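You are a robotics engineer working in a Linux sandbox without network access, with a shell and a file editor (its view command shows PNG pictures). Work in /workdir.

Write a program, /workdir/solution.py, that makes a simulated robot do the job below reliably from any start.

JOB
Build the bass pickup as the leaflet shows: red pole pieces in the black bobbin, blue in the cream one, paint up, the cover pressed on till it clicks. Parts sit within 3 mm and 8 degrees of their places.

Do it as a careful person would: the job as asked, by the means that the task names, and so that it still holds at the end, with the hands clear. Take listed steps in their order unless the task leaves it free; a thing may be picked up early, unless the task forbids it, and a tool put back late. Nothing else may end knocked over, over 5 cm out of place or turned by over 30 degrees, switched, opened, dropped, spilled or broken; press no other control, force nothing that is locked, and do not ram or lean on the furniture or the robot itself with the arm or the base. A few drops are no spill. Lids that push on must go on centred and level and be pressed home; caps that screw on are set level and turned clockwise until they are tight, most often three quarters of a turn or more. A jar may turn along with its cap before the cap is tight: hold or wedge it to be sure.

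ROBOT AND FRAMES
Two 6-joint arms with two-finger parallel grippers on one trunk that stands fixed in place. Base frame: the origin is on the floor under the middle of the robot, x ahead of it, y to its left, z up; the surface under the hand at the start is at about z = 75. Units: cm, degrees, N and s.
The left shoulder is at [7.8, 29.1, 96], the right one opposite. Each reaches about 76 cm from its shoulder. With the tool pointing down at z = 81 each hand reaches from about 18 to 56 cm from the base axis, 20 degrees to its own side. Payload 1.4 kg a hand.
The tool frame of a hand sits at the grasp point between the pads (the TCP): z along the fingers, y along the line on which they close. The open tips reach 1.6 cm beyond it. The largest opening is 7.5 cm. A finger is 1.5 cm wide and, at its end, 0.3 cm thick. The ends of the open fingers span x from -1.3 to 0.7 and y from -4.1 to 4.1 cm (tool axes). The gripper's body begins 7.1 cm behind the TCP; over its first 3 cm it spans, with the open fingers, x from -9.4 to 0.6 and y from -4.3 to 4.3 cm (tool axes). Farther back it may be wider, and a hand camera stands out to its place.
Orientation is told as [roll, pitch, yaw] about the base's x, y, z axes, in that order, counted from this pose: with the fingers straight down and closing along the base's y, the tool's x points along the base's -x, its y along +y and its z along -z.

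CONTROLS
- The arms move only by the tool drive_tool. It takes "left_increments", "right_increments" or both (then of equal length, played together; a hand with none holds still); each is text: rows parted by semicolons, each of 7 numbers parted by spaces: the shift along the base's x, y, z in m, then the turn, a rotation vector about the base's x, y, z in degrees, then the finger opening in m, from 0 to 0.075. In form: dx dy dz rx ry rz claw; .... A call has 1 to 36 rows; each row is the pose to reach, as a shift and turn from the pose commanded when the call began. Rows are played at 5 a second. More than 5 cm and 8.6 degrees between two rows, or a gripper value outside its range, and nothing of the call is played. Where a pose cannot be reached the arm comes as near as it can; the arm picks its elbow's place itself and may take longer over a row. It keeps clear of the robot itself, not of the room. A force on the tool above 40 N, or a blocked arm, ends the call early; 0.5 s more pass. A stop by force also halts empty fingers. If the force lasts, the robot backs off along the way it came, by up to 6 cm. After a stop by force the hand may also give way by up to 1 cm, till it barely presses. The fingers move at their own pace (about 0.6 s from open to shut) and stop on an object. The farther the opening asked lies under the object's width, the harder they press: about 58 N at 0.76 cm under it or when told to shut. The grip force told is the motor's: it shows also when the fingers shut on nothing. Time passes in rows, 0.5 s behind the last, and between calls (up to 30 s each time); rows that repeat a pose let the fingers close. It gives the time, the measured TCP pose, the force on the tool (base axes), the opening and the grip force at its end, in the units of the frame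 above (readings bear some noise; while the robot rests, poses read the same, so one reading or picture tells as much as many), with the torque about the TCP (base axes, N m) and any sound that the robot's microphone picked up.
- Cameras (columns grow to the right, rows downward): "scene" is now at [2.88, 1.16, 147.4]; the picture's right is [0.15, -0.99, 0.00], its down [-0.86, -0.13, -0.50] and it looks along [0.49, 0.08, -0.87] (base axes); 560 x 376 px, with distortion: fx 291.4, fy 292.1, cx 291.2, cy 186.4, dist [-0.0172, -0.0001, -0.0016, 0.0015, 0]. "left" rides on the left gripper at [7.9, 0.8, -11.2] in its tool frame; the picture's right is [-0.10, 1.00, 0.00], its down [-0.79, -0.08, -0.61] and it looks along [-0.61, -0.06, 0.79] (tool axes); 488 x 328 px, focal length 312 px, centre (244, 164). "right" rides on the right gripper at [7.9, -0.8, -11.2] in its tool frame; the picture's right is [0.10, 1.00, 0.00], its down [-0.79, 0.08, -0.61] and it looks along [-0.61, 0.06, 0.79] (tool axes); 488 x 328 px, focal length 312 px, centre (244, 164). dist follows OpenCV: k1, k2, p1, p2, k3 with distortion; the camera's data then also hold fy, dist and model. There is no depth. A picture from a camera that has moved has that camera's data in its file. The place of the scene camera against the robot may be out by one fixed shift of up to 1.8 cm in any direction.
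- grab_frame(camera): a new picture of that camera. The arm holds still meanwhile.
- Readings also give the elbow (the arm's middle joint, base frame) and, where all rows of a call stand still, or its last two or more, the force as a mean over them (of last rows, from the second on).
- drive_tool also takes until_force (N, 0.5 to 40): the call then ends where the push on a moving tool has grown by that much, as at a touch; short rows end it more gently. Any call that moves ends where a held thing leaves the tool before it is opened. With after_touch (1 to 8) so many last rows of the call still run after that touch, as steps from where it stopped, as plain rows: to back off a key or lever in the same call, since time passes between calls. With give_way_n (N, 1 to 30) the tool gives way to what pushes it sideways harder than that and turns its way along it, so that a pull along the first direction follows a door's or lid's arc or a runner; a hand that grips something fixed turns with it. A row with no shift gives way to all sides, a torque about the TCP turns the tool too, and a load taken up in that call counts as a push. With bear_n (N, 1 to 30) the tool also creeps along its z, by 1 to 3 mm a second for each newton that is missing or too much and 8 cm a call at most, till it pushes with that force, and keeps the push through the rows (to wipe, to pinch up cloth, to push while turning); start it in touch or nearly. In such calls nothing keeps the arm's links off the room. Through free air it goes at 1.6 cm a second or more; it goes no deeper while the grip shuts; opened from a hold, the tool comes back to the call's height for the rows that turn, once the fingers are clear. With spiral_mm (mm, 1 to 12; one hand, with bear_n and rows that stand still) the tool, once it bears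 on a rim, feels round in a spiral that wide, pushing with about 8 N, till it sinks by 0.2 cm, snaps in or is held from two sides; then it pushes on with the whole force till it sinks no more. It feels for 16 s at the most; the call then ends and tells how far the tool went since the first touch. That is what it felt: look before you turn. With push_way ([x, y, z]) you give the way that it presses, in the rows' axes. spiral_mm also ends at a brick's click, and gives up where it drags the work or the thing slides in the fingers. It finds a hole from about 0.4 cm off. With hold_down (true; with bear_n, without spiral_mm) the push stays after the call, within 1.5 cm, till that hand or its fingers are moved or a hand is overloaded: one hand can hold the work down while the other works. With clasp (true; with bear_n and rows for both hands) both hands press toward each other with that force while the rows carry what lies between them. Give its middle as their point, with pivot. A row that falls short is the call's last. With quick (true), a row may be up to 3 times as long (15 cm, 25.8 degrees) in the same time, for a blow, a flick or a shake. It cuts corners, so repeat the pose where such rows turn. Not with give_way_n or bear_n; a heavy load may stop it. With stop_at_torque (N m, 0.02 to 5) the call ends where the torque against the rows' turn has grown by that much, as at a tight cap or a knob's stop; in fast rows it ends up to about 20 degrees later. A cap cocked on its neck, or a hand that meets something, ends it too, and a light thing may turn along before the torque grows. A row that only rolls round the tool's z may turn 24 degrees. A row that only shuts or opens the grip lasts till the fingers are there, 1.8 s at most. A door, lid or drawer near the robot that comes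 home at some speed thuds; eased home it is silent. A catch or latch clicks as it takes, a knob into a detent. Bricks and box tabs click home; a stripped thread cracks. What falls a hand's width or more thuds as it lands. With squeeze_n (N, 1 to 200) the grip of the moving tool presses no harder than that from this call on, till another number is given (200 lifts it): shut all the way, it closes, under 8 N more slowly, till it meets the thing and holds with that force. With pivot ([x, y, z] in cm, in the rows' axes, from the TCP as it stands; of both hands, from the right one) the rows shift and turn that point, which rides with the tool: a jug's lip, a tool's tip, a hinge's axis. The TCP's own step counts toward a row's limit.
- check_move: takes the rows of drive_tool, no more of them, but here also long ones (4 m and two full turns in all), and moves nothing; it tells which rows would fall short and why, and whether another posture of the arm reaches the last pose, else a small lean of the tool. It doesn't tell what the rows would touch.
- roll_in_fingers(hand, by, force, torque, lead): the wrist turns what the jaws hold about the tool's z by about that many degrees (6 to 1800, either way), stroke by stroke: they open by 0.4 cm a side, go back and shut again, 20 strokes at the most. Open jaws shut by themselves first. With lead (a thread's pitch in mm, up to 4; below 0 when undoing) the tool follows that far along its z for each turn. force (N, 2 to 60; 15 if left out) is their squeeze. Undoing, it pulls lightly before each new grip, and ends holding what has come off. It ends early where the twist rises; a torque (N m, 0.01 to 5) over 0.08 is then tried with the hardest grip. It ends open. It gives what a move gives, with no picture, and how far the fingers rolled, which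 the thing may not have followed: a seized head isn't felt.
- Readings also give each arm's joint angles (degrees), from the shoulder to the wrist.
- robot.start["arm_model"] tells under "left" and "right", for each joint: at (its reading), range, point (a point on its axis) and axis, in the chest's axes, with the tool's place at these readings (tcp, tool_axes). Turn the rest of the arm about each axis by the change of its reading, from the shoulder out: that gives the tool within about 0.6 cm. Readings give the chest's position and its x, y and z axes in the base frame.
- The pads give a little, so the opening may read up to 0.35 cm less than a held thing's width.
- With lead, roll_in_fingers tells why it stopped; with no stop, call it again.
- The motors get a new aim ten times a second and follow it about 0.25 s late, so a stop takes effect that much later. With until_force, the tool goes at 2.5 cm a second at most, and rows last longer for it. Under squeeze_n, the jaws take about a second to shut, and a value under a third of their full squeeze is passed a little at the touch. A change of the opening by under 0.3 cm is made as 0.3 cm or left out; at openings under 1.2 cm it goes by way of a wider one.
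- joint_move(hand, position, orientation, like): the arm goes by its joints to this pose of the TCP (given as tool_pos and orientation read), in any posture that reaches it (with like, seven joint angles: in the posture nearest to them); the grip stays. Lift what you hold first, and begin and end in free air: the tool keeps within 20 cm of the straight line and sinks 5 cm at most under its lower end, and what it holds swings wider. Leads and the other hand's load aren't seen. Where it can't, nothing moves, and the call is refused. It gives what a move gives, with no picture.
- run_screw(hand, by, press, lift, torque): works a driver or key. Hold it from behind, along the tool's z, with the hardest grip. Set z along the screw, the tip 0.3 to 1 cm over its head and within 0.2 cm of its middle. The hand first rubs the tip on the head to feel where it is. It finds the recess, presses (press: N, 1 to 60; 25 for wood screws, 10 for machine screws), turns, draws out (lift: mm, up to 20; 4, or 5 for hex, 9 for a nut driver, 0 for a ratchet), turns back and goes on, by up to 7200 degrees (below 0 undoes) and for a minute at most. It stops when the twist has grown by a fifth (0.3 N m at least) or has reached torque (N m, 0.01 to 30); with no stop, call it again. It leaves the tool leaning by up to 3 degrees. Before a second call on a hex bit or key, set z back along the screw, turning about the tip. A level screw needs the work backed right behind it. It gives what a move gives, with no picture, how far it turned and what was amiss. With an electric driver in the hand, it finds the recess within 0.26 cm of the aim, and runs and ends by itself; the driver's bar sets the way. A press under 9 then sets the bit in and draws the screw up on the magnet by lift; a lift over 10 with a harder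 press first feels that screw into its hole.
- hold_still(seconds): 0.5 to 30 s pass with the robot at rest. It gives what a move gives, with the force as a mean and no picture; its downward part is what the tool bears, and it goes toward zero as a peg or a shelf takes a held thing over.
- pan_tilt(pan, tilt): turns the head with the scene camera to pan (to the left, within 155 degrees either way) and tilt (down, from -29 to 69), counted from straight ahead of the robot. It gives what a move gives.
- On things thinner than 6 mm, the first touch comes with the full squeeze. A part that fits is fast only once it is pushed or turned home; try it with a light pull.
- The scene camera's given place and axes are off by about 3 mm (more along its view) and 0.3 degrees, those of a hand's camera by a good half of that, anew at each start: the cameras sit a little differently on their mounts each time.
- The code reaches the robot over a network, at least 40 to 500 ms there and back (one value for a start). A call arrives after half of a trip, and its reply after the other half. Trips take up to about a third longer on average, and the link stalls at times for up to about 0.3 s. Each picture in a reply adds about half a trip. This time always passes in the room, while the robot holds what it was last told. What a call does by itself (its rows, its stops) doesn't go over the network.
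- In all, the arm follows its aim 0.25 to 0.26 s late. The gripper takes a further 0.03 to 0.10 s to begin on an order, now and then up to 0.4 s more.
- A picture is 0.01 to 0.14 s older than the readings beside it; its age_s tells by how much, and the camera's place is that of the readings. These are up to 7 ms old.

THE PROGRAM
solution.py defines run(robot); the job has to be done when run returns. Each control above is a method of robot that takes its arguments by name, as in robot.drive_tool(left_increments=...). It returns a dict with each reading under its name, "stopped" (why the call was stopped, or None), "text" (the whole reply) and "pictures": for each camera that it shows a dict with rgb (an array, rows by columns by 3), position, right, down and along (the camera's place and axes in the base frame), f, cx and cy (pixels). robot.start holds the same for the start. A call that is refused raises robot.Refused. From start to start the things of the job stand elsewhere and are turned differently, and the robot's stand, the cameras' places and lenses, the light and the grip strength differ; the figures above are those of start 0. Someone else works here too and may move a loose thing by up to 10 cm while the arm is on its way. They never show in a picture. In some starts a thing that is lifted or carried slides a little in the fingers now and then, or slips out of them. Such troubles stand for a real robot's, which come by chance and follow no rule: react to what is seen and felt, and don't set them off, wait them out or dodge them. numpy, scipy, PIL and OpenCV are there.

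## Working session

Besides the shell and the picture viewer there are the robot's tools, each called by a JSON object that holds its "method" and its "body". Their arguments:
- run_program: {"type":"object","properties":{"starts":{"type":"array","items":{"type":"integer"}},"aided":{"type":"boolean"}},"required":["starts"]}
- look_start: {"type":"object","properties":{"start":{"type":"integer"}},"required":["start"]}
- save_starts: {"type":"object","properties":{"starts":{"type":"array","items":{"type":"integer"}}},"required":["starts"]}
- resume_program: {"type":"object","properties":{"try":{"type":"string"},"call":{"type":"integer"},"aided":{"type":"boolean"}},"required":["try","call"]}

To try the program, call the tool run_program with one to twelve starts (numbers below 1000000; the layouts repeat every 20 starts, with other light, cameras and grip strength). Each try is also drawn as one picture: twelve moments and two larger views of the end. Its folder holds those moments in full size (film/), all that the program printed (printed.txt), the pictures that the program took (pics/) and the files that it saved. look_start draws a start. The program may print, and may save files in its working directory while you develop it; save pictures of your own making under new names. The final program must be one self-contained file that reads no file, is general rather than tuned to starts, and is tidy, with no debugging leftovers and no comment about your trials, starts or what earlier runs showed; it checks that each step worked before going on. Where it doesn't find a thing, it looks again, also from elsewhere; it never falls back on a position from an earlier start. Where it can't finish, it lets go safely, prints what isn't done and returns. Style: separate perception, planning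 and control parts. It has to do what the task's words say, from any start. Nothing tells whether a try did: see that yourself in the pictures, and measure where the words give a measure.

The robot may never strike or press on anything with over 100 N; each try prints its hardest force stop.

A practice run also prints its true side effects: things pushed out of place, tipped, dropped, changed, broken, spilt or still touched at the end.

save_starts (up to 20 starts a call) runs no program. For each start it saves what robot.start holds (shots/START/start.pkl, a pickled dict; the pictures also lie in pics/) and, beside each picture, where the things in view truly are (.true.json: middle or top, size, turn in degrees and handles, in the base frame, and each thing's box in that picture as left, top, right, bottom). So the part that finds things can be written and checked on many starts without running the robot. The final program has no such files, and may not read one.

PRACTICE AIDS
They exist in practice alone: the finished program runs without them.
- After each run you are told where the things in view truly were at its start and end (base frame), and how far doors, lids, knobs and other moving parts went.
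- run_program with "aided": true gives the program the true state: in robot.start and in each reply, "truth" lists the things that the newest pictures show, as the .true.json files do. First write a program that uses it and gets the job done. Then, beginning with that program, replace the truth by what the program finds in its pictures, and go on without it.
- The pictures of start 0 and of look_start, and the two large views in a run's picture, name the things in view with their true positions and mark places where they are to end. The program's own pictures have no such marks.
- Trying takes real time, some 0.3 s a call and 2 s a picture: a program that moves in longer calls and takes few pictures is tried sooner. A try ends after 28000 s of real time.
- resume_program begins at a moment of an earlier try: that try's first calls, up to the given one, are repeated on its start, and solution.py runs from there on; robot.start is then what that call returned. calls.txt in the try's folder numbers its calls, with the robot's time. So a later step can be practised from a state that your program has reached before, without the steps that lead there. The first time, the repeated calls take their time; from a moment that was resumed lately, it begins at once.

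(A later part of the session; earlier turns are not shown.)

```bash
cd /workdir && cat src/e_scene.py src/f_finding.py
```

```text
# ======================================================================================
# The scene: what stands where
# ======================================================================================

class Solid:
    """A box, or an upright cylinder if `round`, with its middle at pose."""

    def __init__(self, pose, half, round=False):
        self.pose, self.half, self.round = pose, np.asarray(half, float), round

    @staticmethod
    def between(low, high):
        return Solid(Pose(None, np.add(low, high) / 2), np.subtract(high, low) / 2)

    def outline(self):
        """Points whose convex hull is the solid."""
        if self.round:
            return self.pose(np.vstack([circle(EZ * z, self.half[0], 12).points for z in (-self.half[2], self.half[2])]))
        return self.pose(box_corners(-self.half, self.half))

    def surface(self):
        """Points along the solid's edges and, if it is round, its sides."""
        if self.round:
            return self.pose(np.vstack([circle(EZ * z, self.half[0], 12).points
                                        for z in np.linspace(-1, 1, 4) * self.half[2]]))
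        return self.pose(slab(EZ * self.half[2], self.half, 0.4, 2 * self.half[2]).points)

    def distance(self, points):
        local = np.abs((points - self.pose.p) @ self.pose.R)
        if self.round:
            out = np.stack([np.hypot(local[..., 0], local[..., 1]), local[..., 2]], -1) - self.half[1:]
        else:
            out = local - self.half
        return np.linalg.norm(np.maximum(out, 0), axis=-1) + np.minimum(out.max(-1), 0)

    def hides(self, eye, points, margin=0.08):
        """Which points lie in or behind the solid, seen from an eye."""
        rays = (points - eye) @ self.pose.R + 1e-9
        ends = (np.multiply.outer((-1, 1), self.half + margin) - self.pose.inv(eye))[:, None] / rays
        return ends.min(0).max(1) < np.minimum(ends.max(0).min(1), 1)


SIZES = {"pole": (POLE_RADIUS, POLE_RADIUS, POLE_LONG / 2),
         "bobbin": (*BOBBIN_HALF, BOBBIN_HIGH / 2), "cover": (*COVER_HALF, COVER_HIGH / 2)}


class Part:
    """A loose part; its pose is that of its top face in the board's frame."""

    def __init__(self, kind, colour, pose):
        self.kind, self.colour, self.pose = kind, colour, pose
        self.half = np.array(SIZES[kind])
        self.fitted = False
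        self.sureness = 0.0

    def __str__(self):
        return f"{self.colour} {self.kind}"

    def at(self, pose):
        moved = copy.copy(self)
        moved.pose = pose
        return moved

    def matches(self, other, within):
        """Whether another part is like this one and stands upright where this one does."""
        across = abs(other.pose.R[:, 0] @ self.pose.R[:, 1]) * (self.kind != "pole")
        return (str(other) == str(self) and other.tilt < 6 and across < 0.05
                and np.linalg.norm(other.pose.p - self.pose.p) < within)

    @property
    def foot(self):
        return self.pose((0, 0, -2 * self.half[2]))

    @property
    def middle(self):
        return self.pose((0, 0, -self.half[2]))

    @property
    def top(self):
        """The height of its highest point."""
        return self.solid().outline()[:, 2].max()

    @property
    def tilt(self):
        return angle_between(self.pose.R[:, 2], EZ)

    def solid(self):
        return Solid(Pose(self.pose.R, self.middle), self.half, self.kind == "pole")

    def edges(self, seen):
        """Its edges for a camera in whose frame it is at `seen`."""
        if self.kind == "pole":
            return pole_edges(seen.inv.p)
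        edges = BOBBIN_EDGES if self.kind == "bobbin" else COVER_EDGES
        if angle_between(seen.inv.p, EZ) > 68:
            return edges[edges.drop != 0]
        return edges


LEAFLET_FOOT, LEAFLET_LEAN = Pose(about(EY, 22.5), (12.4, -12.0, -BOARD_THICK)), (5.0, 25.5, 14.0)
SUPPORTS = [Solid.between((-200, -200, -50), (200, 200, -BOARD_THICK)),
            Solid.between((-BOARD_HALF[0], -BOARD_HALF[1], -5), (*BOARD_HALF, 0)),
            Solid.between((-PLATE_HALF[0], -PLATE_HALF[1], -1), (*PLATE_HALF, PLATE_TOP))]
RACKS = [Solid(Pose(None, (x, y, RACK_TOP / 2)), (*RACK_HALF, RACK_TOP / 2)) for x, y in RACK_AT]
SUPPORTS += RACKS
PINS = [Solid(Pose(None, (x, y, 0)), (0.2, 0.2, PIN_TOP), True) for x in (-PIN_X, PIN_X) for y in (-PIN_Y, PIN_Y)]
TAB_PINS = [Solid(Pose(None, (0, y, 0)), (TAB_HALF, TAB_HALF, 0.7)) for y in (-5.7, 5.7)]
BACKGROUND = [Solid(LEAFLET_FOOT @ Pose(None, (LEAFLET_LEAN[0], 0, LEAFLET_LEAN[2])), LEAFLET_LEAN),
              Solid.between((15.4, 13, -5), (60, 90, 5.5)), Solid.between((25, -90, -5), (60, 90, 22))]


@functools.lru_cache(64)
def hand_points(opening):
    """Points on the hand's surface (tool frame), close together near the finger tips."""
    points = []
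    for back in (0, 0.3, 0.6, 1.0, 1.5, 2.1, 2.8, 3.6, 4.4, 5.2, 6.2, 7.4, 8.7):
        near, far = 0.65, -0.45 - np.interp(back, (0, 5.1, 8.7), (0, 4.5, 8.9))
        thick = np.interp(back, (0, 2.7, 5.9, 7.0), (0.28, 0.76, 2.1, 2.7))
        for share in np.linspace(0, 1, 4 if back < 2 else 6):
            for y in (0, thick + (0.3 - thick) * share):
                points += [(near + (far - near) * share, s * (opening / 2 + y), TIP[2] - back) for s in (1, -1)]
    points += [(x, y, z) for x in (-9.4, -7, -4.5, -2, 0.8) for y in (-4.5, -2.2, 0, 2.2, 4.5) for z in (-7.1, -11, -16)]
    points += [(x, y, -6.5) for x in (-1.5, 0.8) for y in (-6.5, 6.5)]
    lens = Pose(about(EY, -37.7), (7.9, 0, -11.2))
    return np.vstack([points, lens(box_corners((-2.4, -3.2, -2.6), (2.4, 3.2, 0.4)))])


class Scene:
    """The fixed things and the parts seen so far."""

    def __init__(self):
        self.parts = []

    def solids(self, but=()):
        return SUPPORTS + PINS + TAB_PINS + BACKGROUND + [p.solid() for p in self.parts if p not in but]

    def in_sight(self, edges, eye, but=None):
        """Those of the edges that no part hides from an eye."""
        hidden = [p.solid().hides(eye, edges.points) for p in self.parts if p is not but]
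        return edges[~np.any(hidden + [np.zeros(len(edges), bool)], 0)]

    def landmarks(self, eye):
        """The edges in sight whose places are known."""
        edges = self.in_sight(BOARD_EDGES, eye)
        for part in self.parts:
            if part.fitted and part.kind == "bobbin":
                own = part.edges(Pose(None, -eye) @ part.pose).placed(part.pose)
                edges += self.in_sight(own, eye, part)
        return edges

    def heights(self, points, but=()):
        """The height of what lies under points."""
        heights = np.full(len(points), -BOARD_THICK)
        for solid in SUPPORTS + [p.solid() for p in self.parts if p not in but and p.kind != "pole" and p.tilt < 3]:
            top = solid.pose.p[2] + solid.half[2]
            under = solid.distance(np.c_[points[:, :2], np.full(len(points), top - 0.01)]) < 0
            heights[under] = np.maximum(heights[under], top)
        return heights

    def in_bore(self, part):
        """Whether a pole piece stands in a hole of a rack or of a bobbin."""
        bores = [(x, y + k * RACK_PITCH, 0) for x, y in RACK_AT for k in (-1.5, -0.5, 0.5, 1.5)]
        bores += [p.pose((0, y, 0)) for p in self.parts if p.kind == "bobbin" for y in BORE_Y]
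        nearest = np.linalg.norm((bores - part.middle)[:, :2], axis=1).min()
        return part.kind == "pole" and abs(part.tilt - 90) > 80 and nearest < 0.35

    def floors(self, part):
        """The heights on which a pole piece at about its place may rest."""
        if self.in_bore(part):
            return np.array([SEAT if np.hypot(*part.middle[:2]) < 4 else 0.0])
        return self.heights(part.middle + circle((0, 0, 0), 0.35, 8).points)

    def resting(self, part):
        """The pose in which a bobbin or cover would come to rest from where it is."""
        foot = rectangle((0, 0, -2 * part.half[2]), part.half[:2] - 0.06, 0.12, 0).points
        pose, middle = part.pose, part.middle
        for _ in range(3):
            points = pose(foot)
            plane = optimize.linprog([1, 0, 0], -np.c_[np.ones(len(foot)), points[:, :2] - middle[:2]],
                                     -self.heights(points, [part]), bounds=[(-2, 9), (-1.3, 1.3), (-1.3, 1.3)]).x
            up = unit([-plane[1], -plane[2], 1])
            top = np.r_[middle[:2], plane[0] + part.half[2] / up[2]] + part.half[2] * up
            pose = Pose(turn_onto(pose.R[:, 2], up) @ pose.R, top)
        return pose

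    def gap_under(self, part):
        """How far a part is from touching anything else; negative if it sinks into something."""
        points = part.solid().surface()
        if self.in_bore(part):
            return points[:, 2].min() - self.floors(part)[0]
        return min(solid.distance(points).min() for solid in self.solids([part]) if solid not in BACKGROUND)

    def clearance(self, poses, opening, but=(), carried=None):
        """Least gap between the hand at these poses and anything else. Points far from the tips
        are less sure, so they count as nearer. `carried` are more points in the tool's frame."""
        points = hand_points(round(float(opening), 1))
        doubt = 0.07 * np.maximum(np.linalg.norm(points[:, ::2] - TIP[::2], axis=1) - 1.2, 0)
        if carried is not None:
            points, doubt = np.vstack([points, carried]), np.r_[doubt, np.zeros(len(carried))]
        points = np.array([pose(points) for pose in poses])
        low, high = points.min((0, 1)) - 4, points.max((0, 1)) + 4
        gap = 4.0
        for solid in self.solids(but):
            corners = solid.outline()
            if (corners.max(0) > low).all() and (corners.min(0) < high).all():
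                gap = min(gap, (solid.distance(points) - doubt).min())
        return gap


# ======================================================================================
# Perception: finding the parts
# ======================================================================================

class Volume:
    """Gathers what several pictures show at each point of a grid over the table."""

    LOW, STEP, SHAPE = np.array([-14.5, -42.0, -0.75]), 0.25, (17, 350, 128)

    def __init__(self):
        points = self.point(np.moveaxis(np.indices(self.SHAPE), 0, -1))
        self.open = np.all([solid.distance(points) > -0.7 for solid in BACKGROUND], 0)

    def point(self, index):
        return self.LOW + self.STEP * np.asarray(index)[..., ::-1]

    def cast(self, picture, image):
        """The image's value at each grid point."""
        lens = np.array([[picture.focal, 0, picture.centre[0]], [0, picture.focal, picture.centre[1]], [0, 0, 1]])
        planes = [np.c_[self.STEP * EX, self.STEP * EY, self.point((k, 0, 0)) - picture.camera.p]
                  for k in range(self.SHAPE[0])]
        return np.array([cv2.warpPerspective(image.astype(np.float32), lens @ picture.camera.R.T @ plane,
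                                             self.SHAPE[:0:-1], flags=cv2.INTER_LINEAR | cv2.WARP_INVERSE_MAP)
                         for plane in planes])

    def views(self, pictures):
        return sum(self.cast(p, p.clear) for p in pictures)

    def paint(self, pictures, colour):
        """The share of the pictures that show paint around each grid point."""
        share = sum(self.cast(p, p.paint(colour)) for p in pictures) / (self.views(pictures) + 0.5)
        return ndimage.uniform_filter(share, 3) * self.open

    def edges(self, pictures):
        """Evidence for a level edge of each direction through each grid point."""
        total = np.zeros((DIRECTIONS, *self.SHAPE), np.uint8)
        for picture in pictures:
            pixels, tangents = picture.edge_points()
            along = picture.on_level(pixels + tangents, 0) - picture.on_level(pixels, 0)
            bins = np.arctan2(along[:, 1], along[:, 0]) / np.pi * DIRECTIONS
            marks = np.zeros_like(total)
            for k in range(self.SHAPE[0]):
                points = picture.on_level(pixels, self.point((k, 0, 0))[2])
                i, j, _ = np.round((points - self.LOW) / self.STEP).astype(int).T
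                inside = (i >= 0) & (i < self.SHAPE[2]) & (j >= 0) & (j < self.SHAPE[1])
                for rounded in (np.floor, np.ceil):
                    marks[rounded(bins[inside]).astype(int) % DIRECTIONS, k, j[inside], i[inside]] = 1
            total += marks + cv2.dilate(marks.reshape(-1, self.SHAPE[2]), np.ones((3, 3))).reshape(total.shape)
        return (total * (40 * self.open / (self.views(pictures) + 1))).astype(np.int16)

    def best_poses(self, evidence, edges, attitudes, count):
        """The poses, from among attitudes at given heights, in which the edges have most evidence."""
        pad = np.array([12, 24, 24])
        evidence = np.pad(evidence, [(0, 0)] + [(n, n) for n in pad])
        best, which = np.zeros(self.SHAPE[1:], np.int16), np.zeros(self.SHAPE[1:], int)
        for number, attitude in enumerate(attitudes):
            tangents = edges.tangents @ attitude.R.T
            bins = np.round(np.arctan2(tangents[:, 1], tangents[:, 0]) / np.pi * DIRECTIONS).astype(int)
            cells = np.round((attitude(edges.points) - self.LOW * EZ) / self.STEP).astype(int)[:, ::-1] + pad
            score = np.zeros_like(best)
            for direction, (k, j, i) in zip(bins % DIRECTIONS, cells):
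                score += evidence[direction, k, j:j + best.shape[0], i:i + best.shape[1]]
            which[score > best] = number
            np.maximum(best, score, out=best)
        for _ in range(count):
            j, i = np.unravel_index(best.argmax(), best.shape)
            yield attitudes[which[j, i]].shifted(self.point((0, j, i)) * [1, 1, 0])
            best[max(0, j - 4):j + 5, max(0, i - 4):i + 5] = 0


def information_of(spread):
    """Information of a pose that may shift (cm) and turn (degrees) by about `spread`."""
    return np.diag((np.r_[spread[:3], np.radians(spread[3:])] + 1e-4) ** -2)


def views_of(part, pictures, edges=None):
    base = part.pose
    return [(p, edges or part.edges(p.camera.inv @ base), lambda x, eye=p.camera.inv: eye @ base.nudged(x))
            for p in pictures]


def fit_part(part, pictures, spread, reaches=(4, 3, 2), edges=None):
    """Moves a part to where its edges fit the pictures best."""
    fit = fit_edges(views_of(part, pictures, edges), information_of(spread), reaches)
    part.pose = part.pose.nudged(fit.x)
    return fit


def showing(pictures, point):
    return [p for p in pictures if p.shows(p.project(point + box_corners((-1, -1, 0), (1, 1, 0)))).any()]


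TOP_FACES = {"bobbin": rectangle((0, 0, 0), BOBBIN_HALF, 1.2, 0)
             + sum(circle((0, y, 0), BORE_RADIUS, 8) for y in BORE_Y),
             "cover": rectangle((0, 0, 0), COVER_HALF, 0.9, 0)
             + sum(circle((x, y, 0), COVER_BORE, 6) for x in (-PIN_X, PIN_X) for y in BORE_Y)}


def block_attitudes(kind):
    """How a bobbin or cover may lie: level, or tilted over an edge, with the height of its top."""
    corners = Part(kind, "", Pose()).solid().outline()
    leans = [np.eye(3)] + [about(axis, tilt) for tilt in (8, 15, 23, 31, 40) for axis in (EX, EY, -EX, -EY)]
    turns = [lean @ about(EZ, yaw) for lean in leans for yaw in range(0, 180, 5)]
    poses = [Pose(R, EZ * (level - (corners @ R[2]).min())) for R in turns for level in (-BOARD_THICK, 0)]
    return [pose for pose in poses if pose.p[2] < 2 * SIZES[kind][2] + 0.7]


def settle(part, pictures, scene):
    """Fits a bobbin or cover in a pose in which it can rest, and notes how well that fits."""
    fit_part(part, pictures, (0.3, 0.3, 0.15, 4, 4, 4), (6, 4, 3))
    free = part.pose
    level = min((-BOARD_THICK, 0), key=lambda z: abs(z + part.half[2] - part.middle[2]))
    flat = Pose(turn_onto(free.R[:, 2], EZ) @ free.R, np.r_[free.p[:2], level + 2 * part.half[2]])
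    results = []
    for pose, loose, worth in ((flat, 0, 1.0), (scene.resting(part), 1, 0.97), (free, 2, 0.85)):
        part.pose = pose
        fit = fit_part(part, pictures, (0.2, 0.2, 0.02 * loose ** 2, 0.5 * loose ** 2, 0.5 * loose ** 2, 3))
        results.append((fit.matched / (fit.shown + 40) * worth - max(0, abs(scene.gap_under(part)) - 0.25), part.pose))
    outline, part.pose = max(results, key=lambda result: result[0])
    holes = part.edges(Pose(None, -EZ))
    fits = [fit_part(copy.copy(part), [p], (0.06, 0.06, 0, 0, 0, 0.5), (2, 2), holes[holes.drop == 0])
            for p in pictures if angle_between(p.camera.p - part.pose.p, part.pose.R[:, 2]) < 62]
    part.sureness = (outline + sum(f.matched for f in fits) / (sum(f.shown for f in fits) + 30)) / 2


def shade(part, pictures):
    """Whether a bobbin's top face is black or cream."""
    spots = part.pose([(x, y, 0) for x in (-0.8, 0.8) for y in (-3.8, -1.9, 0, 1.9, 3.8)])
    ratios = []
    for picture in pictures:
        pixels = picture.project(spots)
        usual = np.median(picture.level[picture.clear > 0])
        ratios += list(sample(picture.level, pixels)[picture.shows(pixels)] / usual)
    return "cream" if ratios and np.median(ratios) > 0.85 else "black"


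def find_block(kind, pictures, scene, volume):
    """The likeliest bobbin or cover that the pictures show, apart from those in the scene."""
    pictures = [p.hiding(RACKS + [part.solid() for part in scene.parts]) for p in pictures]
    guesses = []
    for pose in volume.best_poses(volume.edges(pictures), TOP_FACES[kind], block_attitudes(kind), 10):
        guesses.append(Part(kind, "black", pose))
        settle(guesses[-1], showing(pictures, pose.p), scene)
        if guesses[-1].sureness > 0.75:
            break
    part = max(guesses, key=lambda guess: guess.sureness)
    if kind == "bobbin":
        part.colour = shade(part, pictures)
    return part


def paint_patches(point, colour, pictures):
    """For each picture that shows a pole's worth of paint near a point: the picture, the pixels
    around the point, and how clearly each shows paint."""
    for picture in pictures:
        radius = 1.05 * picture.focal / np.linalg.norm(point - picture.camera.p)
        steps = np.linspace(-radius, radius, 25)
        disc = np.stack(np.meshgrid(steps, steps), -1).reshape(-1, 2)
        disc = disc[np.hypot(*disc.T) <= radius] + picture.project(point)
        paint = sample(picture.paint(colour), disc)
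        if picture.shows(disc).mean() > 0.85 and 0.1 < paint.mean() < 0.7:
            yield picture, disc, paint


def paint_middle(point, colour, pictures):
    """The middle of the patch of paint that several pictures show near a point."""
    for _ in range(3):
        normal, right = 0.02 * np.eye(3), 0.02 * point
        for picture, disc, paint in paint_patches(point, colour, pictures):
            ray = unit(picture.rays(paint @ disc / paint.sum()))
            across = np.eye(3) - np.outer(ray, ray)
            normal, right = normal + across, right + across @ picture.camera.p
        point = np.linalg.solve(normal, right)
    return point


def meets_paint(pose, eye, rays):
    """Which rays from the eye meet a pole piece at this pose on its paint."""
    eye, rays = pose.inv(eye), rays @ pose.R + 1e-9
    square, middle = (rays[:, :2] ** 2).sum(1), -rays[:, :2] @ eye[:2]
    chord = np.sqrt(np.maximum(middle ** 2 - square * (eye[:2] @ eye[:2] - POLE_RADIUS ** 2), 0))
    ends = np.sort((np.array([[0], [-POLE_LONG]]) - eye[2]) / rays[:, 2], 0)
    enter, leave = np.maximum((middle - chord) / square, ends[0]), np.minimum((middle + chord) / square, ends[1])
    return (enter < leave) & (eye[2] + enter * rays[:, 2] > -PAINT_LONG)


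def paint_mismatch(pose, patches):
    """How unlike the patches of paint are to those that a pole piece at this pose would show."""
    total = 0.0
    for picture, disc, paint in patches:
        expected = meets_paint(pose, picture.camera.p, picture.rays(disc)) + 1e-6
        shift = expected @ disc / expected.sum() - paint @ disc / paint.sum()
        expected = meets_paint(pose, picture.camera.p, picture.rays(disc + shift))
        total += np.abs(expected - paint).sum() / paint.sum()
    return total / len(patches)


def edge_support(part, pictures):
    """How much speaks for a part's edges in the pictures."""
    layouts = [(p, *p.layout(edges, place(np.zeros(6)))) for p, edges, place in views_of(part, pictures)]
    return sum(p.support(pixels[usable], normals[usable]) for p, pixels, normals, usable in layouts)


POLE_AXES = [(EZ, 0.0), (-EZ, 0.5)] + [(about(EZ, yaw) @ about(EY, tilt) @ EZ, 0.2 if tilt == 90 else 0.8)
                                       for tilt in (30, 60, 90, 120) for yaw in range(0, 360, 15)]


def orient_pole(colour, point, pictures, scene):
    """The pole piece whose paint is near a point (standing, upside down, lying or leaning), or None."""
    middle = paint_middle(point, colour, pictures)
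    patches = list(paint_patches(middle, colour, pictures))
    pictures = [picture for picture, _, _ in patches]
    scored = []
    for axis, rarity in POLE_AXES:
        part = Part("pole", colour, Pose(turn_onto(EZ, axis), middle + axis * PAINT_LONG / 2))
        gap = abs(scene.gap_under(part))
        if gap < 0.6 and len(patches) > 1:
            scored.append((rarity + (gap / 0.25) ** 2 + 12 * paint_mismatch(part.pose, patches)
                           - 0.08 * edge_support(part, pictures) / len(pictures), part))
    if not scored:
        return None
    part = min(scored, key=lambda pair: pair[0])[1]
    if abs(part.tilt % 90 - 45) > 40:
        foot = part.solid().surface()[:, 2].min()
        levels = scene.floors(part)
        part.pose = part.pose.shifted(EZ * (levels[np.abs(levels - foot).argmin()] - foot))
    fit_part(part, pictures, pole_spread(part, 0.15), (3, 2))
    return part


def pole_spread(part, shift):
    """How a pole piece may differ from its pose and still stand, lie or lean as it does."""
    if abs(part.tilt % 90 - 45) < 40:
        return shift, shift, 0.1, 8, 8, 8
    return shift, shift, 0, 0, 0, 8 * (abs(part.tilt - 90) < 5)


def find_pole(colour, pictures, scene, volume):
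    """The clearest pole piece of a colour that the pictures show apart from those in the scene, or None."""
    pictures = [p.hiding([part.solid() for part in scene.parts if part.colour == colour]) for p in pictures]
    scores = volume.paint(pictures, colour)
    for _ in range(6):
        k, j, i = np.unravel_index(scores.argmax(), scores.shape)
        if scores[k, j, i] < 0.5:
            break
        part = orient_pole(colour, volume.point((k, j, i)), pictures, scene)
        if part:
            part.sureness = scores[k, j, i]
            return part
        scores[:, max(0, j - 4):j + 5, max(0, i - 4):i + 5] = 0
    return None


def paint_score(part, picture):
    """How well the paint around a pole piece agrees with its pose: 1 at best, 0 or less if it isn't there."""
    middle = part.pose((0, 0, -PAINT_LONG / 2))
    steps = np.linspace(-1, 1, 25) * picture.focal / np.linalg.norm(middle - picture.camera.p)
    pixels = np.stack(np.meshgrid(steps, steps), -1).reshape(-1, 2) + picture.project(middle)
    paint = sample(picture.paint(part.colour), pixels)
    expected = meets_paint(part.pose, picture.camera.p, picture.rays(pixels)) & picture.shows(pixels)
    return (paint[expected].sum() - 0.7 * paint[~expected].sum()) / (expected.sum() + 10)


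def height_in_place(part, pictures, scene):
    """How far above its place a part sits that should be there; None if the pictures don't show it there."""
    fits = []
    for picture in pictures:
        nearer = [p.solid() for p in scene.parts if p is not part and p.kind == "pole" and part.kind != "cover"
                  and np.linalg.norm(p.pose.p - picture.camera.p) < np.linalg.norm(part.pose.p - picture.camera.p)]
        fits.append(follow(part, picture.hiding(nearer), (0.05, 0.05, 0.4, 1.5, 1, 0.5)))
        say('in place', str(part), tw(fits[-1].x), fits[-1].matched, fits[-1].shown, round(getattr(fits[-1], 'paint', 0), 2))
    heights = [part.at(fit.pose).top - part.top for fit in fits if fit.seen]
    return np.median(heights) if 2 * len(heights) > len(pictures) else None


def follow(part, picture, spread, frame=Pose(), held=False):
    """Looks in one picture for a part that may have moved by about `spread` along a frame's axes.
    The fit has the part's pose, a score to compare fits by, and whether the part was seen."""
    local, eye = frame.inv @ part.pose, picture.camera.inv @ frame
    edges = part.edges(eye @ local)
    if held and part.kind == "pole":
        edges = edges[edges.points[:, 2] > -PAINT_LONG - 0.01]  # bare metal mirrors what is near it
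    view = picture, edges, lambda x: eye @ local.nudged(x)
    information = information_of(spread)
    fits = [fit_edges([view], information, (3, 2, 2), guess)
            for guess in [np.zeros(6)] + search_edges(view, information, 4)]
    for fit in fits:
        fit.pose = frame @ local.nudged(fit.x)
        fit.score = fit.matched - 0.35 * fit.shown - 0.5 * fit.x @ information @ fit.x
        fit.seen = fit.share > 0.5 and fit.matched > 40
        if part.kind == "pole":
            paint = fit.paint = paint_score(part.at(fit.pose), picture)
            fit.score, fit.seen = fit.score + 40 * paint, paint > 0.2
    return max(fits, key=lambda fit: fit.score)
```

```bash
cd /workdir && cat src/g_planning.py src/h_control.py
```

```text
# ======================================================================================
# Planning: grips, places and ways
# ======================================================================================

@dataclass
class Handling:
    """How a kind of part is gripped and brought into its place (cm)."""
    opening: float  # of the fingers on the way to the part
    release: float  # of the fingers when they let go of it
    depth: float    # of the finger tips below its top
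    rim: float      # above its place, where it lands if it is off
    push: float     # below the rim, to try whether it goes in
    capture: float  # how far off it may be and still go in
    squeeze: float  # of the fingers (N)


HANDLING = {"pole": Handling(2.3, 1.55, 0.85, BOBBIN_HIGH, 0.7, 0.05, 40),
            "bobbin": Handling(3.6, 2.8, 0.7, PIN_TOP - SEAT, 0.55, 0.1, 20),
            "cover": Handling(6.6, 6.0, 0.9, BOBBIN_HIGH, 0.6, 0.08, 20)}
PITCH_RANGE = (-46, 41)
STANDS_UP_TO = 12


def slots():
    """The parts in their places, in the order of the leaflet."""
    rows = (("black", "red", PIN_X), ("cream", "blue", -PIN_X))
    return ([Part("bobbin", shade, Pose(None, (x, 0, SEAT + BOBBIN_HIGH))) for shade, _, x in rows]
            + [Part("pole", paint, Pose(None, (x, y * np.sign(x), SEAT + POLE_LONG)))
               for _, paint, x in rows for y in BORE_Y]
            + [Part("cover", "black", Pose(None, (0, 0, SEAT + COVER_HIGH)))])


def tip_at(point, axes):
    """The hand's pose that has the middle of its finger tips at a point."""
    return Pose(axes, point - axes @ TIP)


def lowest_tip_at(point, yaw, pitch):
    """The hand's pose that has the lowest corner of its finger tips at the height of a point."""
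    return tip_at(point + 0.53 * abs(np.sin(np.radians(pitch))) * EZ, tool_axes(yaw, pitch))


def upward(pose):
    """The way up along the fingers' faces."""
    return unit(EZ - pose.R[2, 1] * pose.R[:, 1])


def comfort(hand, poses):
    """Least distance (degrees) of the joints from their limits at these poses; -1 if out of reach."""
    least, q = 90.0, None
    for pose in poses:
        q = hand.joints_for(pose, q)
        if q is None:
            return -1.0
        least = min(least, hand.chain.margin(q), np.degrees(q[2] - Chain.STRAIGHT_ELBOW) - 10)
    return least


def viewpoint(hand, point, distance, axes):
    """The hand's pose that shows a point in the picture's middle column, clear of the fingers."""
    return Pose(axes, point - axes @ hand.model.mount(distance * unit([0, -0.3, 1])))


def bearing(hand, point):
    """The yaw at which the arm reaches straight out to a point."""
    reach = np.asarray(point) - hand.calibration.board.inv(hand.chain.points[0])
    return np.degrees(np.arctan2(reach[1], reach[0]))


def cheapest(options, extra_cost):
    """The option (cost, ...) whose cost plus extra cost is least, with that sum as its cost; or None."""
    best = None
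    for option in sorted(options, key=lambda o: o[0]):
        if best and option[0] >= best[0]:
            break
        total = option[0] + extra_cost(*option[1:])
        if total < (best[0] if best else np.inf):
            best = (total, *option[1:])
    return best


class Planner:
    """Chooses among poses of the hands. A `grasp` is the pose of a part in the hand's frame."""

    SPOTS = [np.array([x, y, 0.0]) for x in (-2, 1, 4, 7, -8.5) for y in np.arange(-22.5, 23, 2.5)]

    def __init__(self, scene, hands):
        self.scene, self.hands = scene, hands
        self.random = np.random.default_rng(0)
        self.whim = 0.0

    def vary(self, options):
        """After failures the costs are shaken, so that the same choice isn't made over and over."""
        return [(option[0] + self.whim * self.random.random(), *option[1:]) for option in options]

    def strain(self, hand, pose, opening, part, rise=3.5):
        """The cost of working at a pose; infinite if the hand doesn't fit there or can't reach it."""
        up = upward(pose)
        gap = self.scene.clearance([pose.shifted(up * h) for h in (0, 0.7, 1.5, 3)], opening, [part])
        ease = comfort(hand, [pose, pose.shifted(up * rise)]) if gap > 0.04 else -1
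        return np.inf if ease < 4 else 0.6 * max(0, 25 - ease) + 30 * max(0, 0.4 - gap)

    def grips(self, hand, part):
        """Poses of the hand around a part, as (cost, hand, pose, opening)."""
        handling, ahead = HANDLING[part.kind], bearing(hand, part.middle)
        if part.kind != "pole":
            poses = self.block_grips(part, handling)
        elif abs(part.tilt - 90) > 70:
            point = part.middle + (POLE_LONG / 2 - handling.depth) * EZ
            poses = [(0.3 * abs(pitch) + 0.04 * abs(yaw), lowest_tip_at(point, ahead + yaw, pitch))
                     for yaw in range(-105, 106, 15) for pitch in (0, -10, -20, -30, 12)]
        else:
            heading = np.degrees(np.arctan2(part.pose.R[1, 2], part.pose.R[0, 2]))
            poses = [(8 * abs(along - 0.7), lowest_tip_at(part.pose((0, 0, -along)) - 0.39 * EZ, yaw, pitch))
                     for yaw in (heading, heading + 180) for pitch in range(-43, 39, 3) for along in (0.45, 0.7, 1.0)]
        cost = 0.15 * abs(ahead)
        return [(cost + more + narrow, hand, pose, opening) for more, pose in poses
                for narrow, opening in ((0, handling.opening), (6, handling.release + 0.15))]

    @staticmethod
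    def block_grips(part, handling):
        """Grips across a bobbin or cover. If it is tilted sideways the hand may stay more upright.
        The cover is best taken nearer to the camera's end, so that the baseplate shows beyond it."""
        nearer = 1.5 * (part.kind == "cover")
        roll = np.degrees(np.arcsin(part.pose.R[2, 0]))
        slope = np.degrees(np.arcsin(part.pose.R[2, 1]))
        for back in (0, 14, 26, 38)[:1 + int(abs(roll) + 4) // 13]:
            frame = part.pose @ Pose(about(EY, np.sign(roll) * back), (0, 0, -0.6 * (back > 0)))
            for along, yaw, pitch, less in itertools.product((0, 1.5, -1.5, 3, -3), (90, -90),
                                                             (0, -10, -20, -30, 12, 24), (0, 0.2)):
                point = np.array([0, along, less - (handling.depth if back == 0 else 0.3)])
                yield ((3 + 2 * nearer) * abs(along + nearer * np.sign(yaw)) + 0.3 * abs(pitch) + 2 * back + 25 * less
                       + 0.1 * abs(pitch - slope * np.sign(yaw)), frame @ lowest_tip_at(point, yaw, pitch))

    def release_height(self, pose, slot, part):
        """How far above its place a part has to be let go to keep the fingers clear."""
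        handling = HANDLING[slot.kind]
        for height in np.arange(0.1, handling.rim - 0.5, 0.1):
            if self.scene.clearance([pose.shifted(EZ * height)], handling.release, [part]) > 0.12:
                return height
        return None

    def insertion(self, hand, part, grasp, slot):
        """The best way to put a gripped part in its place: (cost, the part's pose there), or None."""
        handling, ahead = HANDLING[slot.kind], bearing(hand, slot.pose.p)
        if angle_between(grasp.R[:, 2], -EZ) > 36 or abs(grasp.R[1, 2]) > 0.14:
            return None
        if slot.kind == "pole":
            upright = turn_onto(TOOL_DOWN @ grasp.R[:, 2], EZ) @ TOOL_DOWN @ grasp.R
            options = [(0.04 * abs(yaw), Pose(about(EZ, ahead + yaw) @ upright, slot.pose.p))
                       for yaw in range(-90, 91, 15)]
        else:
            options = [(0.0, Pose(about(EZ, yaw), slot.pose.p)) for yaw in (0, 180)]

        def strain(goal):
            pose = (goal @ grasp.inv).shifted(EZ * (handling.rim - 0.55))
            return 2 * self.strain(hand, pose, handling.release, part, 3.0)
        return cheapest(self.vary(options), strain)

    def pressing(self, part, point):
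        """A pose in which closed finger tips stand on a point of a part: (cost, hand, pose), or None."""
        options = [(0.1 * abs(yaw - bearing(hand, point)) + 0.1 * abs(bearing(hand, point)), hand,
                    tip_at(point, tool_axes(yaw))) for hand in self.hands for yaw in range(-90, 91, 15)]
        return cheapest(self.vary(options), lambda hand, pose: self.strain(hand, pose.shifted(EZ * 0.6), 0, part, 2.0))

    def direct(self, part, slot):
        """A grip with which the part can go straight to its place: (cost, hand, pose, opening), or None."""
        known = {}

        def strain(hand, pose, opening):
            grasp = pose.inv @ part.pose
            key = (hand.side, *np.round(grasp.R[:, 2], 2), *np.round(grasp.p, 1))
            if key not in known:
                known[key] = self.insertion(hand, part, grasp, slot)
            return known[key][0] + self.strain(hand, pose, opening, part) if known[key] else np.inf
        return cheapest(self.vary([g for hand in self.hands for g in self.grips(hand, part)]), strain)

    @staticmethod
    def standing_pitch(grasp):
        """The pitch of the hand at which a gripped part is upright."""
        return np.degrees(np.arctan2(grasp.R[0, 2], -grasp.R[2, 2]))

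    def left_tilt(self, grasp):
        """How far from upright a gripped part stays when the hand pitches as far as it can."""
        pitch = self.standing_pitch(grasp)
        return abs(pitch - np.clip(pitch, *PITCH_RANGE))

    def raising(self, part):
        """A grip with which a lying pole piece can be stood up, or None."""
        options = [(cost + 3 * self.left_tilt(pose.inv @ part.pose), hand, pose, opening)
                   for h in self.hands for cost, hand, pose, opening in self.grips(h, part)
                   if self.left_tilt(pose.inv @ part.pose) < STANDS_UP_TO - 1]
        return cheapest(self.vary(options), lambda hand, pose, opening: self.strain(hand, pose, opening, part, 2.5))

    def any_grip(self, part):
        options = [(cost + 0.2 * angle_between(pose.R[:, 2], -EZ), hand, pose, opening)
                   for h in self.hands for cost, hand, pose, opening in self.grips(h, part)]
        if part.kind == "pole" and part.tilt > 160:
            options = [option for option in options if angle_between(option[2].R[:, 2], -EZ) > 15]
        return cheapest(self.vary(options), lambda hand, pose, opening: self.strain(hand, pose, opening, part, 2.5))

    def set_down(self, hand, part, grasp):
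        """Where to put a gripped part on the board for a new grip: upright if the hand can turn it
        that far, else lying so that it can be stood up from there. Gives the part's pose, or None."""
        wanted = self.standing_pitch(grasp)
        stands = part.kind != "pole" or self.left_tilt(grasp) < STANDS_UP_TO
        if not stands:
            wanted -= 90 * np.sign(wanted)
        pitch = np.clip(wanted, *PITCH_RANGE)
        pitches = [p for p in (pitch, pitch - 3 * np.sign(pitch), pitch - 6 * np.sign(pitch))
                   if abs(p - wanted) < (STANDS_UP_TO + 1 if stands else 58)]
        others = [solid for solid in self.scene.solids([part]) if solid not in SUPPORTS[:2]]
        options = []
        for spot in self.SPOTS:
            room = min(solid.distance(spot + 0.3 * EZ) for solid in others)
            ahead = bearing(hand, spot)
            if room > part.half[0] + 0.9:
                cost = 4 * max(0, 4 - room) + 0.25 * np.linalg.norm(spot - part.middle) + 0.2 * np.linalg.norm(spot)
                options += [(cost + 2 * abs(p - wanted) + (0 if stands else 0.2 * abs(abs(yaw) - 80)), spot,
                             tool_axes(ahead + yaw, p) @ grasp.R) for yaw in range(-105, 106, 15) for p in pitches]

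        def placed(spot, R):
            if part.kind != "pole":
                R = turn_onto(R[:, 2], EZ) @ R if abs(grasp.R[1, 2]) < 0.14 else R
            moved = part.at(Pose(R, spot + R[:, 2] * part.half[2]))
            return moved.at(moved.pose.shifted(-EZ * moved.solid().surface()[:, 2].min()))

        def strain(spot, R):
            moved = placed(spot, R)
            points = moved.solid().surface()
            if (np.abs(points[:, :2]) > np.subtract(BOARD_HALF, 0.5)).any() or min(
                    solid.distance(points).min() for solid in others) < 0.8:
                return np.inf
            cost = self.strain(hand, moved.pose @ grasp.inv, HANDLING[part.kind].opening, part, 2.5)
            if cost < np.inf and not stands:
                lying = placed(spot, turn_onto(R[:, 2], R[:, 2] * [1, 1, 0]) @ R)
                real, part.pose = part.pose, lying.pose
                cost += 0 if self.raising(part) else 25
                part.pose = real
            return cost
        best = cheapest(self.vary(options), strain)
        return best and placed(*best[1:]).pose

    def dropping(self, hand):
        """A pose of the hand over the clearest spot of the board that it reaches."""
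        others = [solid for solid in self.scene.solids([hand.load]) if solid not in SUPPORTS[:2]]
        options = [(-min(solid.distance(spot + 0.3 * EZ) for solid in others), tip_at(spot + 3.5 * EZ, tool_axes(yaw)))
                   for spot in self.SPOTS for yaw in bearing(hand, spot) + np.array([0, 45, -45])]
        best = cheapest(options, lambda pose: self.strain(hand, pose.shifted(-2.5 * EZ), 3.0, hand.load))
        if best is None:
            raise Trouble(f"no room for the {hand.load}")
        return best[1]

    def route(self, hand, goal, opening):
        """Poses that take the hand to a goal through free air, rising first as far as needed."""
        start, board = hand.pose, hand.calibration.board.inv
        but, carried = ([hand.load], hand.load.at(hand.grasp).solid().surface()) if hand.load else ([], None)
        for straight, rise in itertools.product((True, False), (0, 1, 2, 3, 4.5, 6, 8, 11, 16, 22)):
            height = min(start(TIP)[2], goal(TIP)[2]) + rise
            first, last = (pose.shifted(upward(pose) * max(0, height - pose(TIP)[2])) for pose in (start, goal))
            if comfort(hand, [first]) < -0.5 or comfort(hand, [last]) < 0:
                continue
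            q_first, q_last = hand.joints_for(first), hand.joints_for(last)
            shares = np.linspace(0, 1, 31)
            poses = [board @ hand.model.hand(q_first + (q_last - q_first) * s) for s in shares]
            if straight:
                poses = [tip_at(first(TIP) + (last(TIP) - first(TIP)) * s, pose.R) for s, pose in zip(shares, poses)]
            if self.scene.clearance(poses, opening, but, carried) > 1.3 and comfort(hand, poses[2:]) > 0:
                return poses
        return None
# ======================================================================================
# Control: one hand
# ======================================================================================

def blend(a, b, share):
    return a.nudged(a.twist_to(b) * share)


def paced(poses, step):
    """Rows along a chain of poses, about `step` cm or 2.5 * step degrees apart, that begin and end gently."""
    twists = np.array([a.twist_to(b) for a, b in zip(poses, poses[1:])])
    lengths = np.maximum(np.linalg.norm(twists[:, :3], axis=1) / step,
                         np.degrees(np.linalg.norm(twists[:, 3:], axis=1)) / min(2.5 * step, 6))
    marks = np.r_[0, np.cumsum(lengths + 1e-6)]
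    share = np.linspace(0, 1, int(marks[-1]) + 2)[1:]
    places = np.interp((share + share * share * (3 - 2 * share)) / 2 * marks[-1], marks, np.arange(len(poses)))
    return [poses[k].nudged(twists[k] * (place - k))
            for place in places for k in [min(int(place), len(twists) - 1)]]


class Hand:
    """An arm with its gripper and camera. Poses are true poses in the board's frame, apart from
    commands, which are in the robot's own terms."""

    FULL_OPENING = 7.5
    STIFFNESS = 10.0  # N for each cm of lag
    TRAIL = np.array([0, 0, -0.2, 0, 0, 0])
    WIGGLE = np.radians([1.2, 0, 0, 0, 1.5, 1.5])

    def __init__(self, robot, side, calibration):
        self.robot, self.side, self.calibration = robot, side, calibration
        self.model = calibration.arms[side]
        self.chain = self.model.chain
        self.q = self.chain.q0
        self.opening = self.FULL_OPENING
        self.correction, self.trim = np.zeros(6), self.TRAIL
        self.load = self.grasp = None
        self.parked = self.calibrated = self.clicked = False
        self.read(robot.start)
        self.command = self.measured

    def read(self, reply):
        self.reply = reply
        self.clicked |= bool(re.search("snap|click", str(reply.get("heard"))))
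        axes = Rotation.from_euler("xyz", reply[f"{self.side}_orientation"], degrees=True)
        self.measured = Pose(axes.as_matrix() @ TOOL_DOWN, reply[f"{self.side}_tool_pos"])
        self.width = reply[f"{self.side}_grip_width"]
        self.update_joints(self.measured)

    def update_joints(self, tool):
        read = np.radians(self.reply[f"{self.side}_joint angles"])[Chain.MOVING]
        q = self.chain.solve(tool, read)
        self.q = read if q is None else q

    @property
    def pose(self):
        """Where the hand is, going by the readings and the last picture."""
        return (self.calibration.board.inv @ self.model.hand(self.q)).nudged(self.correction)

    @property
    def lag(self):
        """How far the hand stays above its command."""
        return self.measured.p[2] - self.command.p[2]

    @property
    def push(self):
        """About how hard the hand presses down."""
        return self.lag * self.STIFFNESS

    @property
    def holds(self):
        """Whether the fingers are kept apart by about as much as their load is wide."""
        return self.opening == 0 and self.width > 2 * self.load.half[0] - 0.4

    def locate(self, camera):
        self.correction = np.zeros(6)
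        self.correction = self.pose.twist_to(camera @ self.model.camera_on_hand().inv)

    def joints_for(self, goal, seed=None):
        return self.model.readings_for(self.calibration.board @ goal, seed)

    def commands_for(self, goals):
        commands, q = [], self.q
        for goal in goals:
            q = self.joints_for(goal, q)
            if q is None or self.chain.margin(q) < -1:
                raise Trouble(f"the {self.side} hand can't reach there")
            commands.append(self.chain.pose(q))
        return commands

    def play(self, commands, openings=None, **options):
        """Plays commands as rows; raises Trouble if they are cut short."""
        openings = np.broadcast_to(self.opening if openings is None else openings, len(commands))
        self.parked = False
        for first in range(0, len(commands), 36):
            rows = []
            for command, width in zip(commands[first:first + 36], openings[first:]):
                twist = self.command.twist_to(command)
                rows.append(" ".join(f"{v:.6f}" for v in (*twist[:3] / 100, *np.degrees(twist[3:]), width / 100)))
            try:
                self.read(self.robot.drive_tool(**{f"{self.side}_increments": ";".join(rows)}, **options))
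            except self.robot.Refused as refusal:
                raise Trouble(f"a move was refused: {refusal}")
            self.command, self.opening = command, width
            if "commanded pose is now" in self.reply["text"]:
                self.command = self.measured
            if self.reply["stopped"]:
                raise Trouble(f"the {self.side} hand was stopped: {self.reply['stopped']}")

    def sweep(self, q_goal):
        """Takes the joints evenly to q_goal."""
        q_now = self.chain.solve(self.command, self.q)
        q_now = self.q if q_now is None else q_now
        poses = [self.chain.pose(q_now + (q_goal - q_now) * s) for s in np.linspace(0, 1, 21)]
        self.play(paced([self.command] + poses[1:], 3.2) + poses[-1:])

    def rows_along(self, route, goal):
        """Rows that rise to a route, follow it and come down on a goal."""
        *route, goal = self.commands_for(route + [goal])
        rows = paced([self.command, route[0]], 1.0)
        return len(rows), rows + paced(route, 3.0) + paced([route[-1], goal], 1.2)

    def shift(self, shift, step=0.7):
        self.play(paced([self.command, self.command.shifted(self.calibration.board.R @ shift)], step))

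    def descend(self, aim, lift, beyond=0.0):
        """Rises to `lift` above a pose, shakes the upright joints to one side of their friction,
        and comes down on the pose, so that it lands alike each time; then goes on by `beyond`."""
        up, goal = upward(aim), aim.nudged(self.trim)
        heights = np.r_[lift, np.arange(0.7, lift - 0.2, 0.45)[::-1], 0.4, 0.2, 0.05, 0.05]
        heights = np.r_[heights, -np.linspace(0, beyond, 5)[1:], -beyond] if beyond else np.r_[heights[:-2], 0, 0]
        top, *down = self.commands_for([goal.shifted(up * h) for h in heights])
        rows = [self.command.shifted(up * max(0, (top.p - self.command.p) @ up))]
        aside = self.chain.pose(self.chain.solve(top, self.q) + self.WIGGLE)
        self.play(paced([self.command] + rows, 0.8) + rows + paced(rows + [aside], 2.5) + [aside, top, top] + down)

    def learn(self, aim, gain=1.0):
        """Corrects later descents by how far the hand is from its aim."""
        self.trim = self.trim + gain * self.pose.twist_to(aim)

    def grip(self, squeeze):
        self.play([self.command] * 6, 0, squeeze_n=squeeze)

    def release(self, opening):
        self.load = None
        self.play([self.command] * 4, opening)

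    def snap(self):
        """A new picture with the fingers masked out, placed by the readings."""
        picture = Picture(self.robot.grab_frame(camera=self.side)["pictures"][self.side])
        self.update_joints(picture.camera @ self.model.read_mount.inv)
        picture.camera = self.pose @ self.model.camera_on_hand()
        return picture.without(self.model.fingers(self.width))
```

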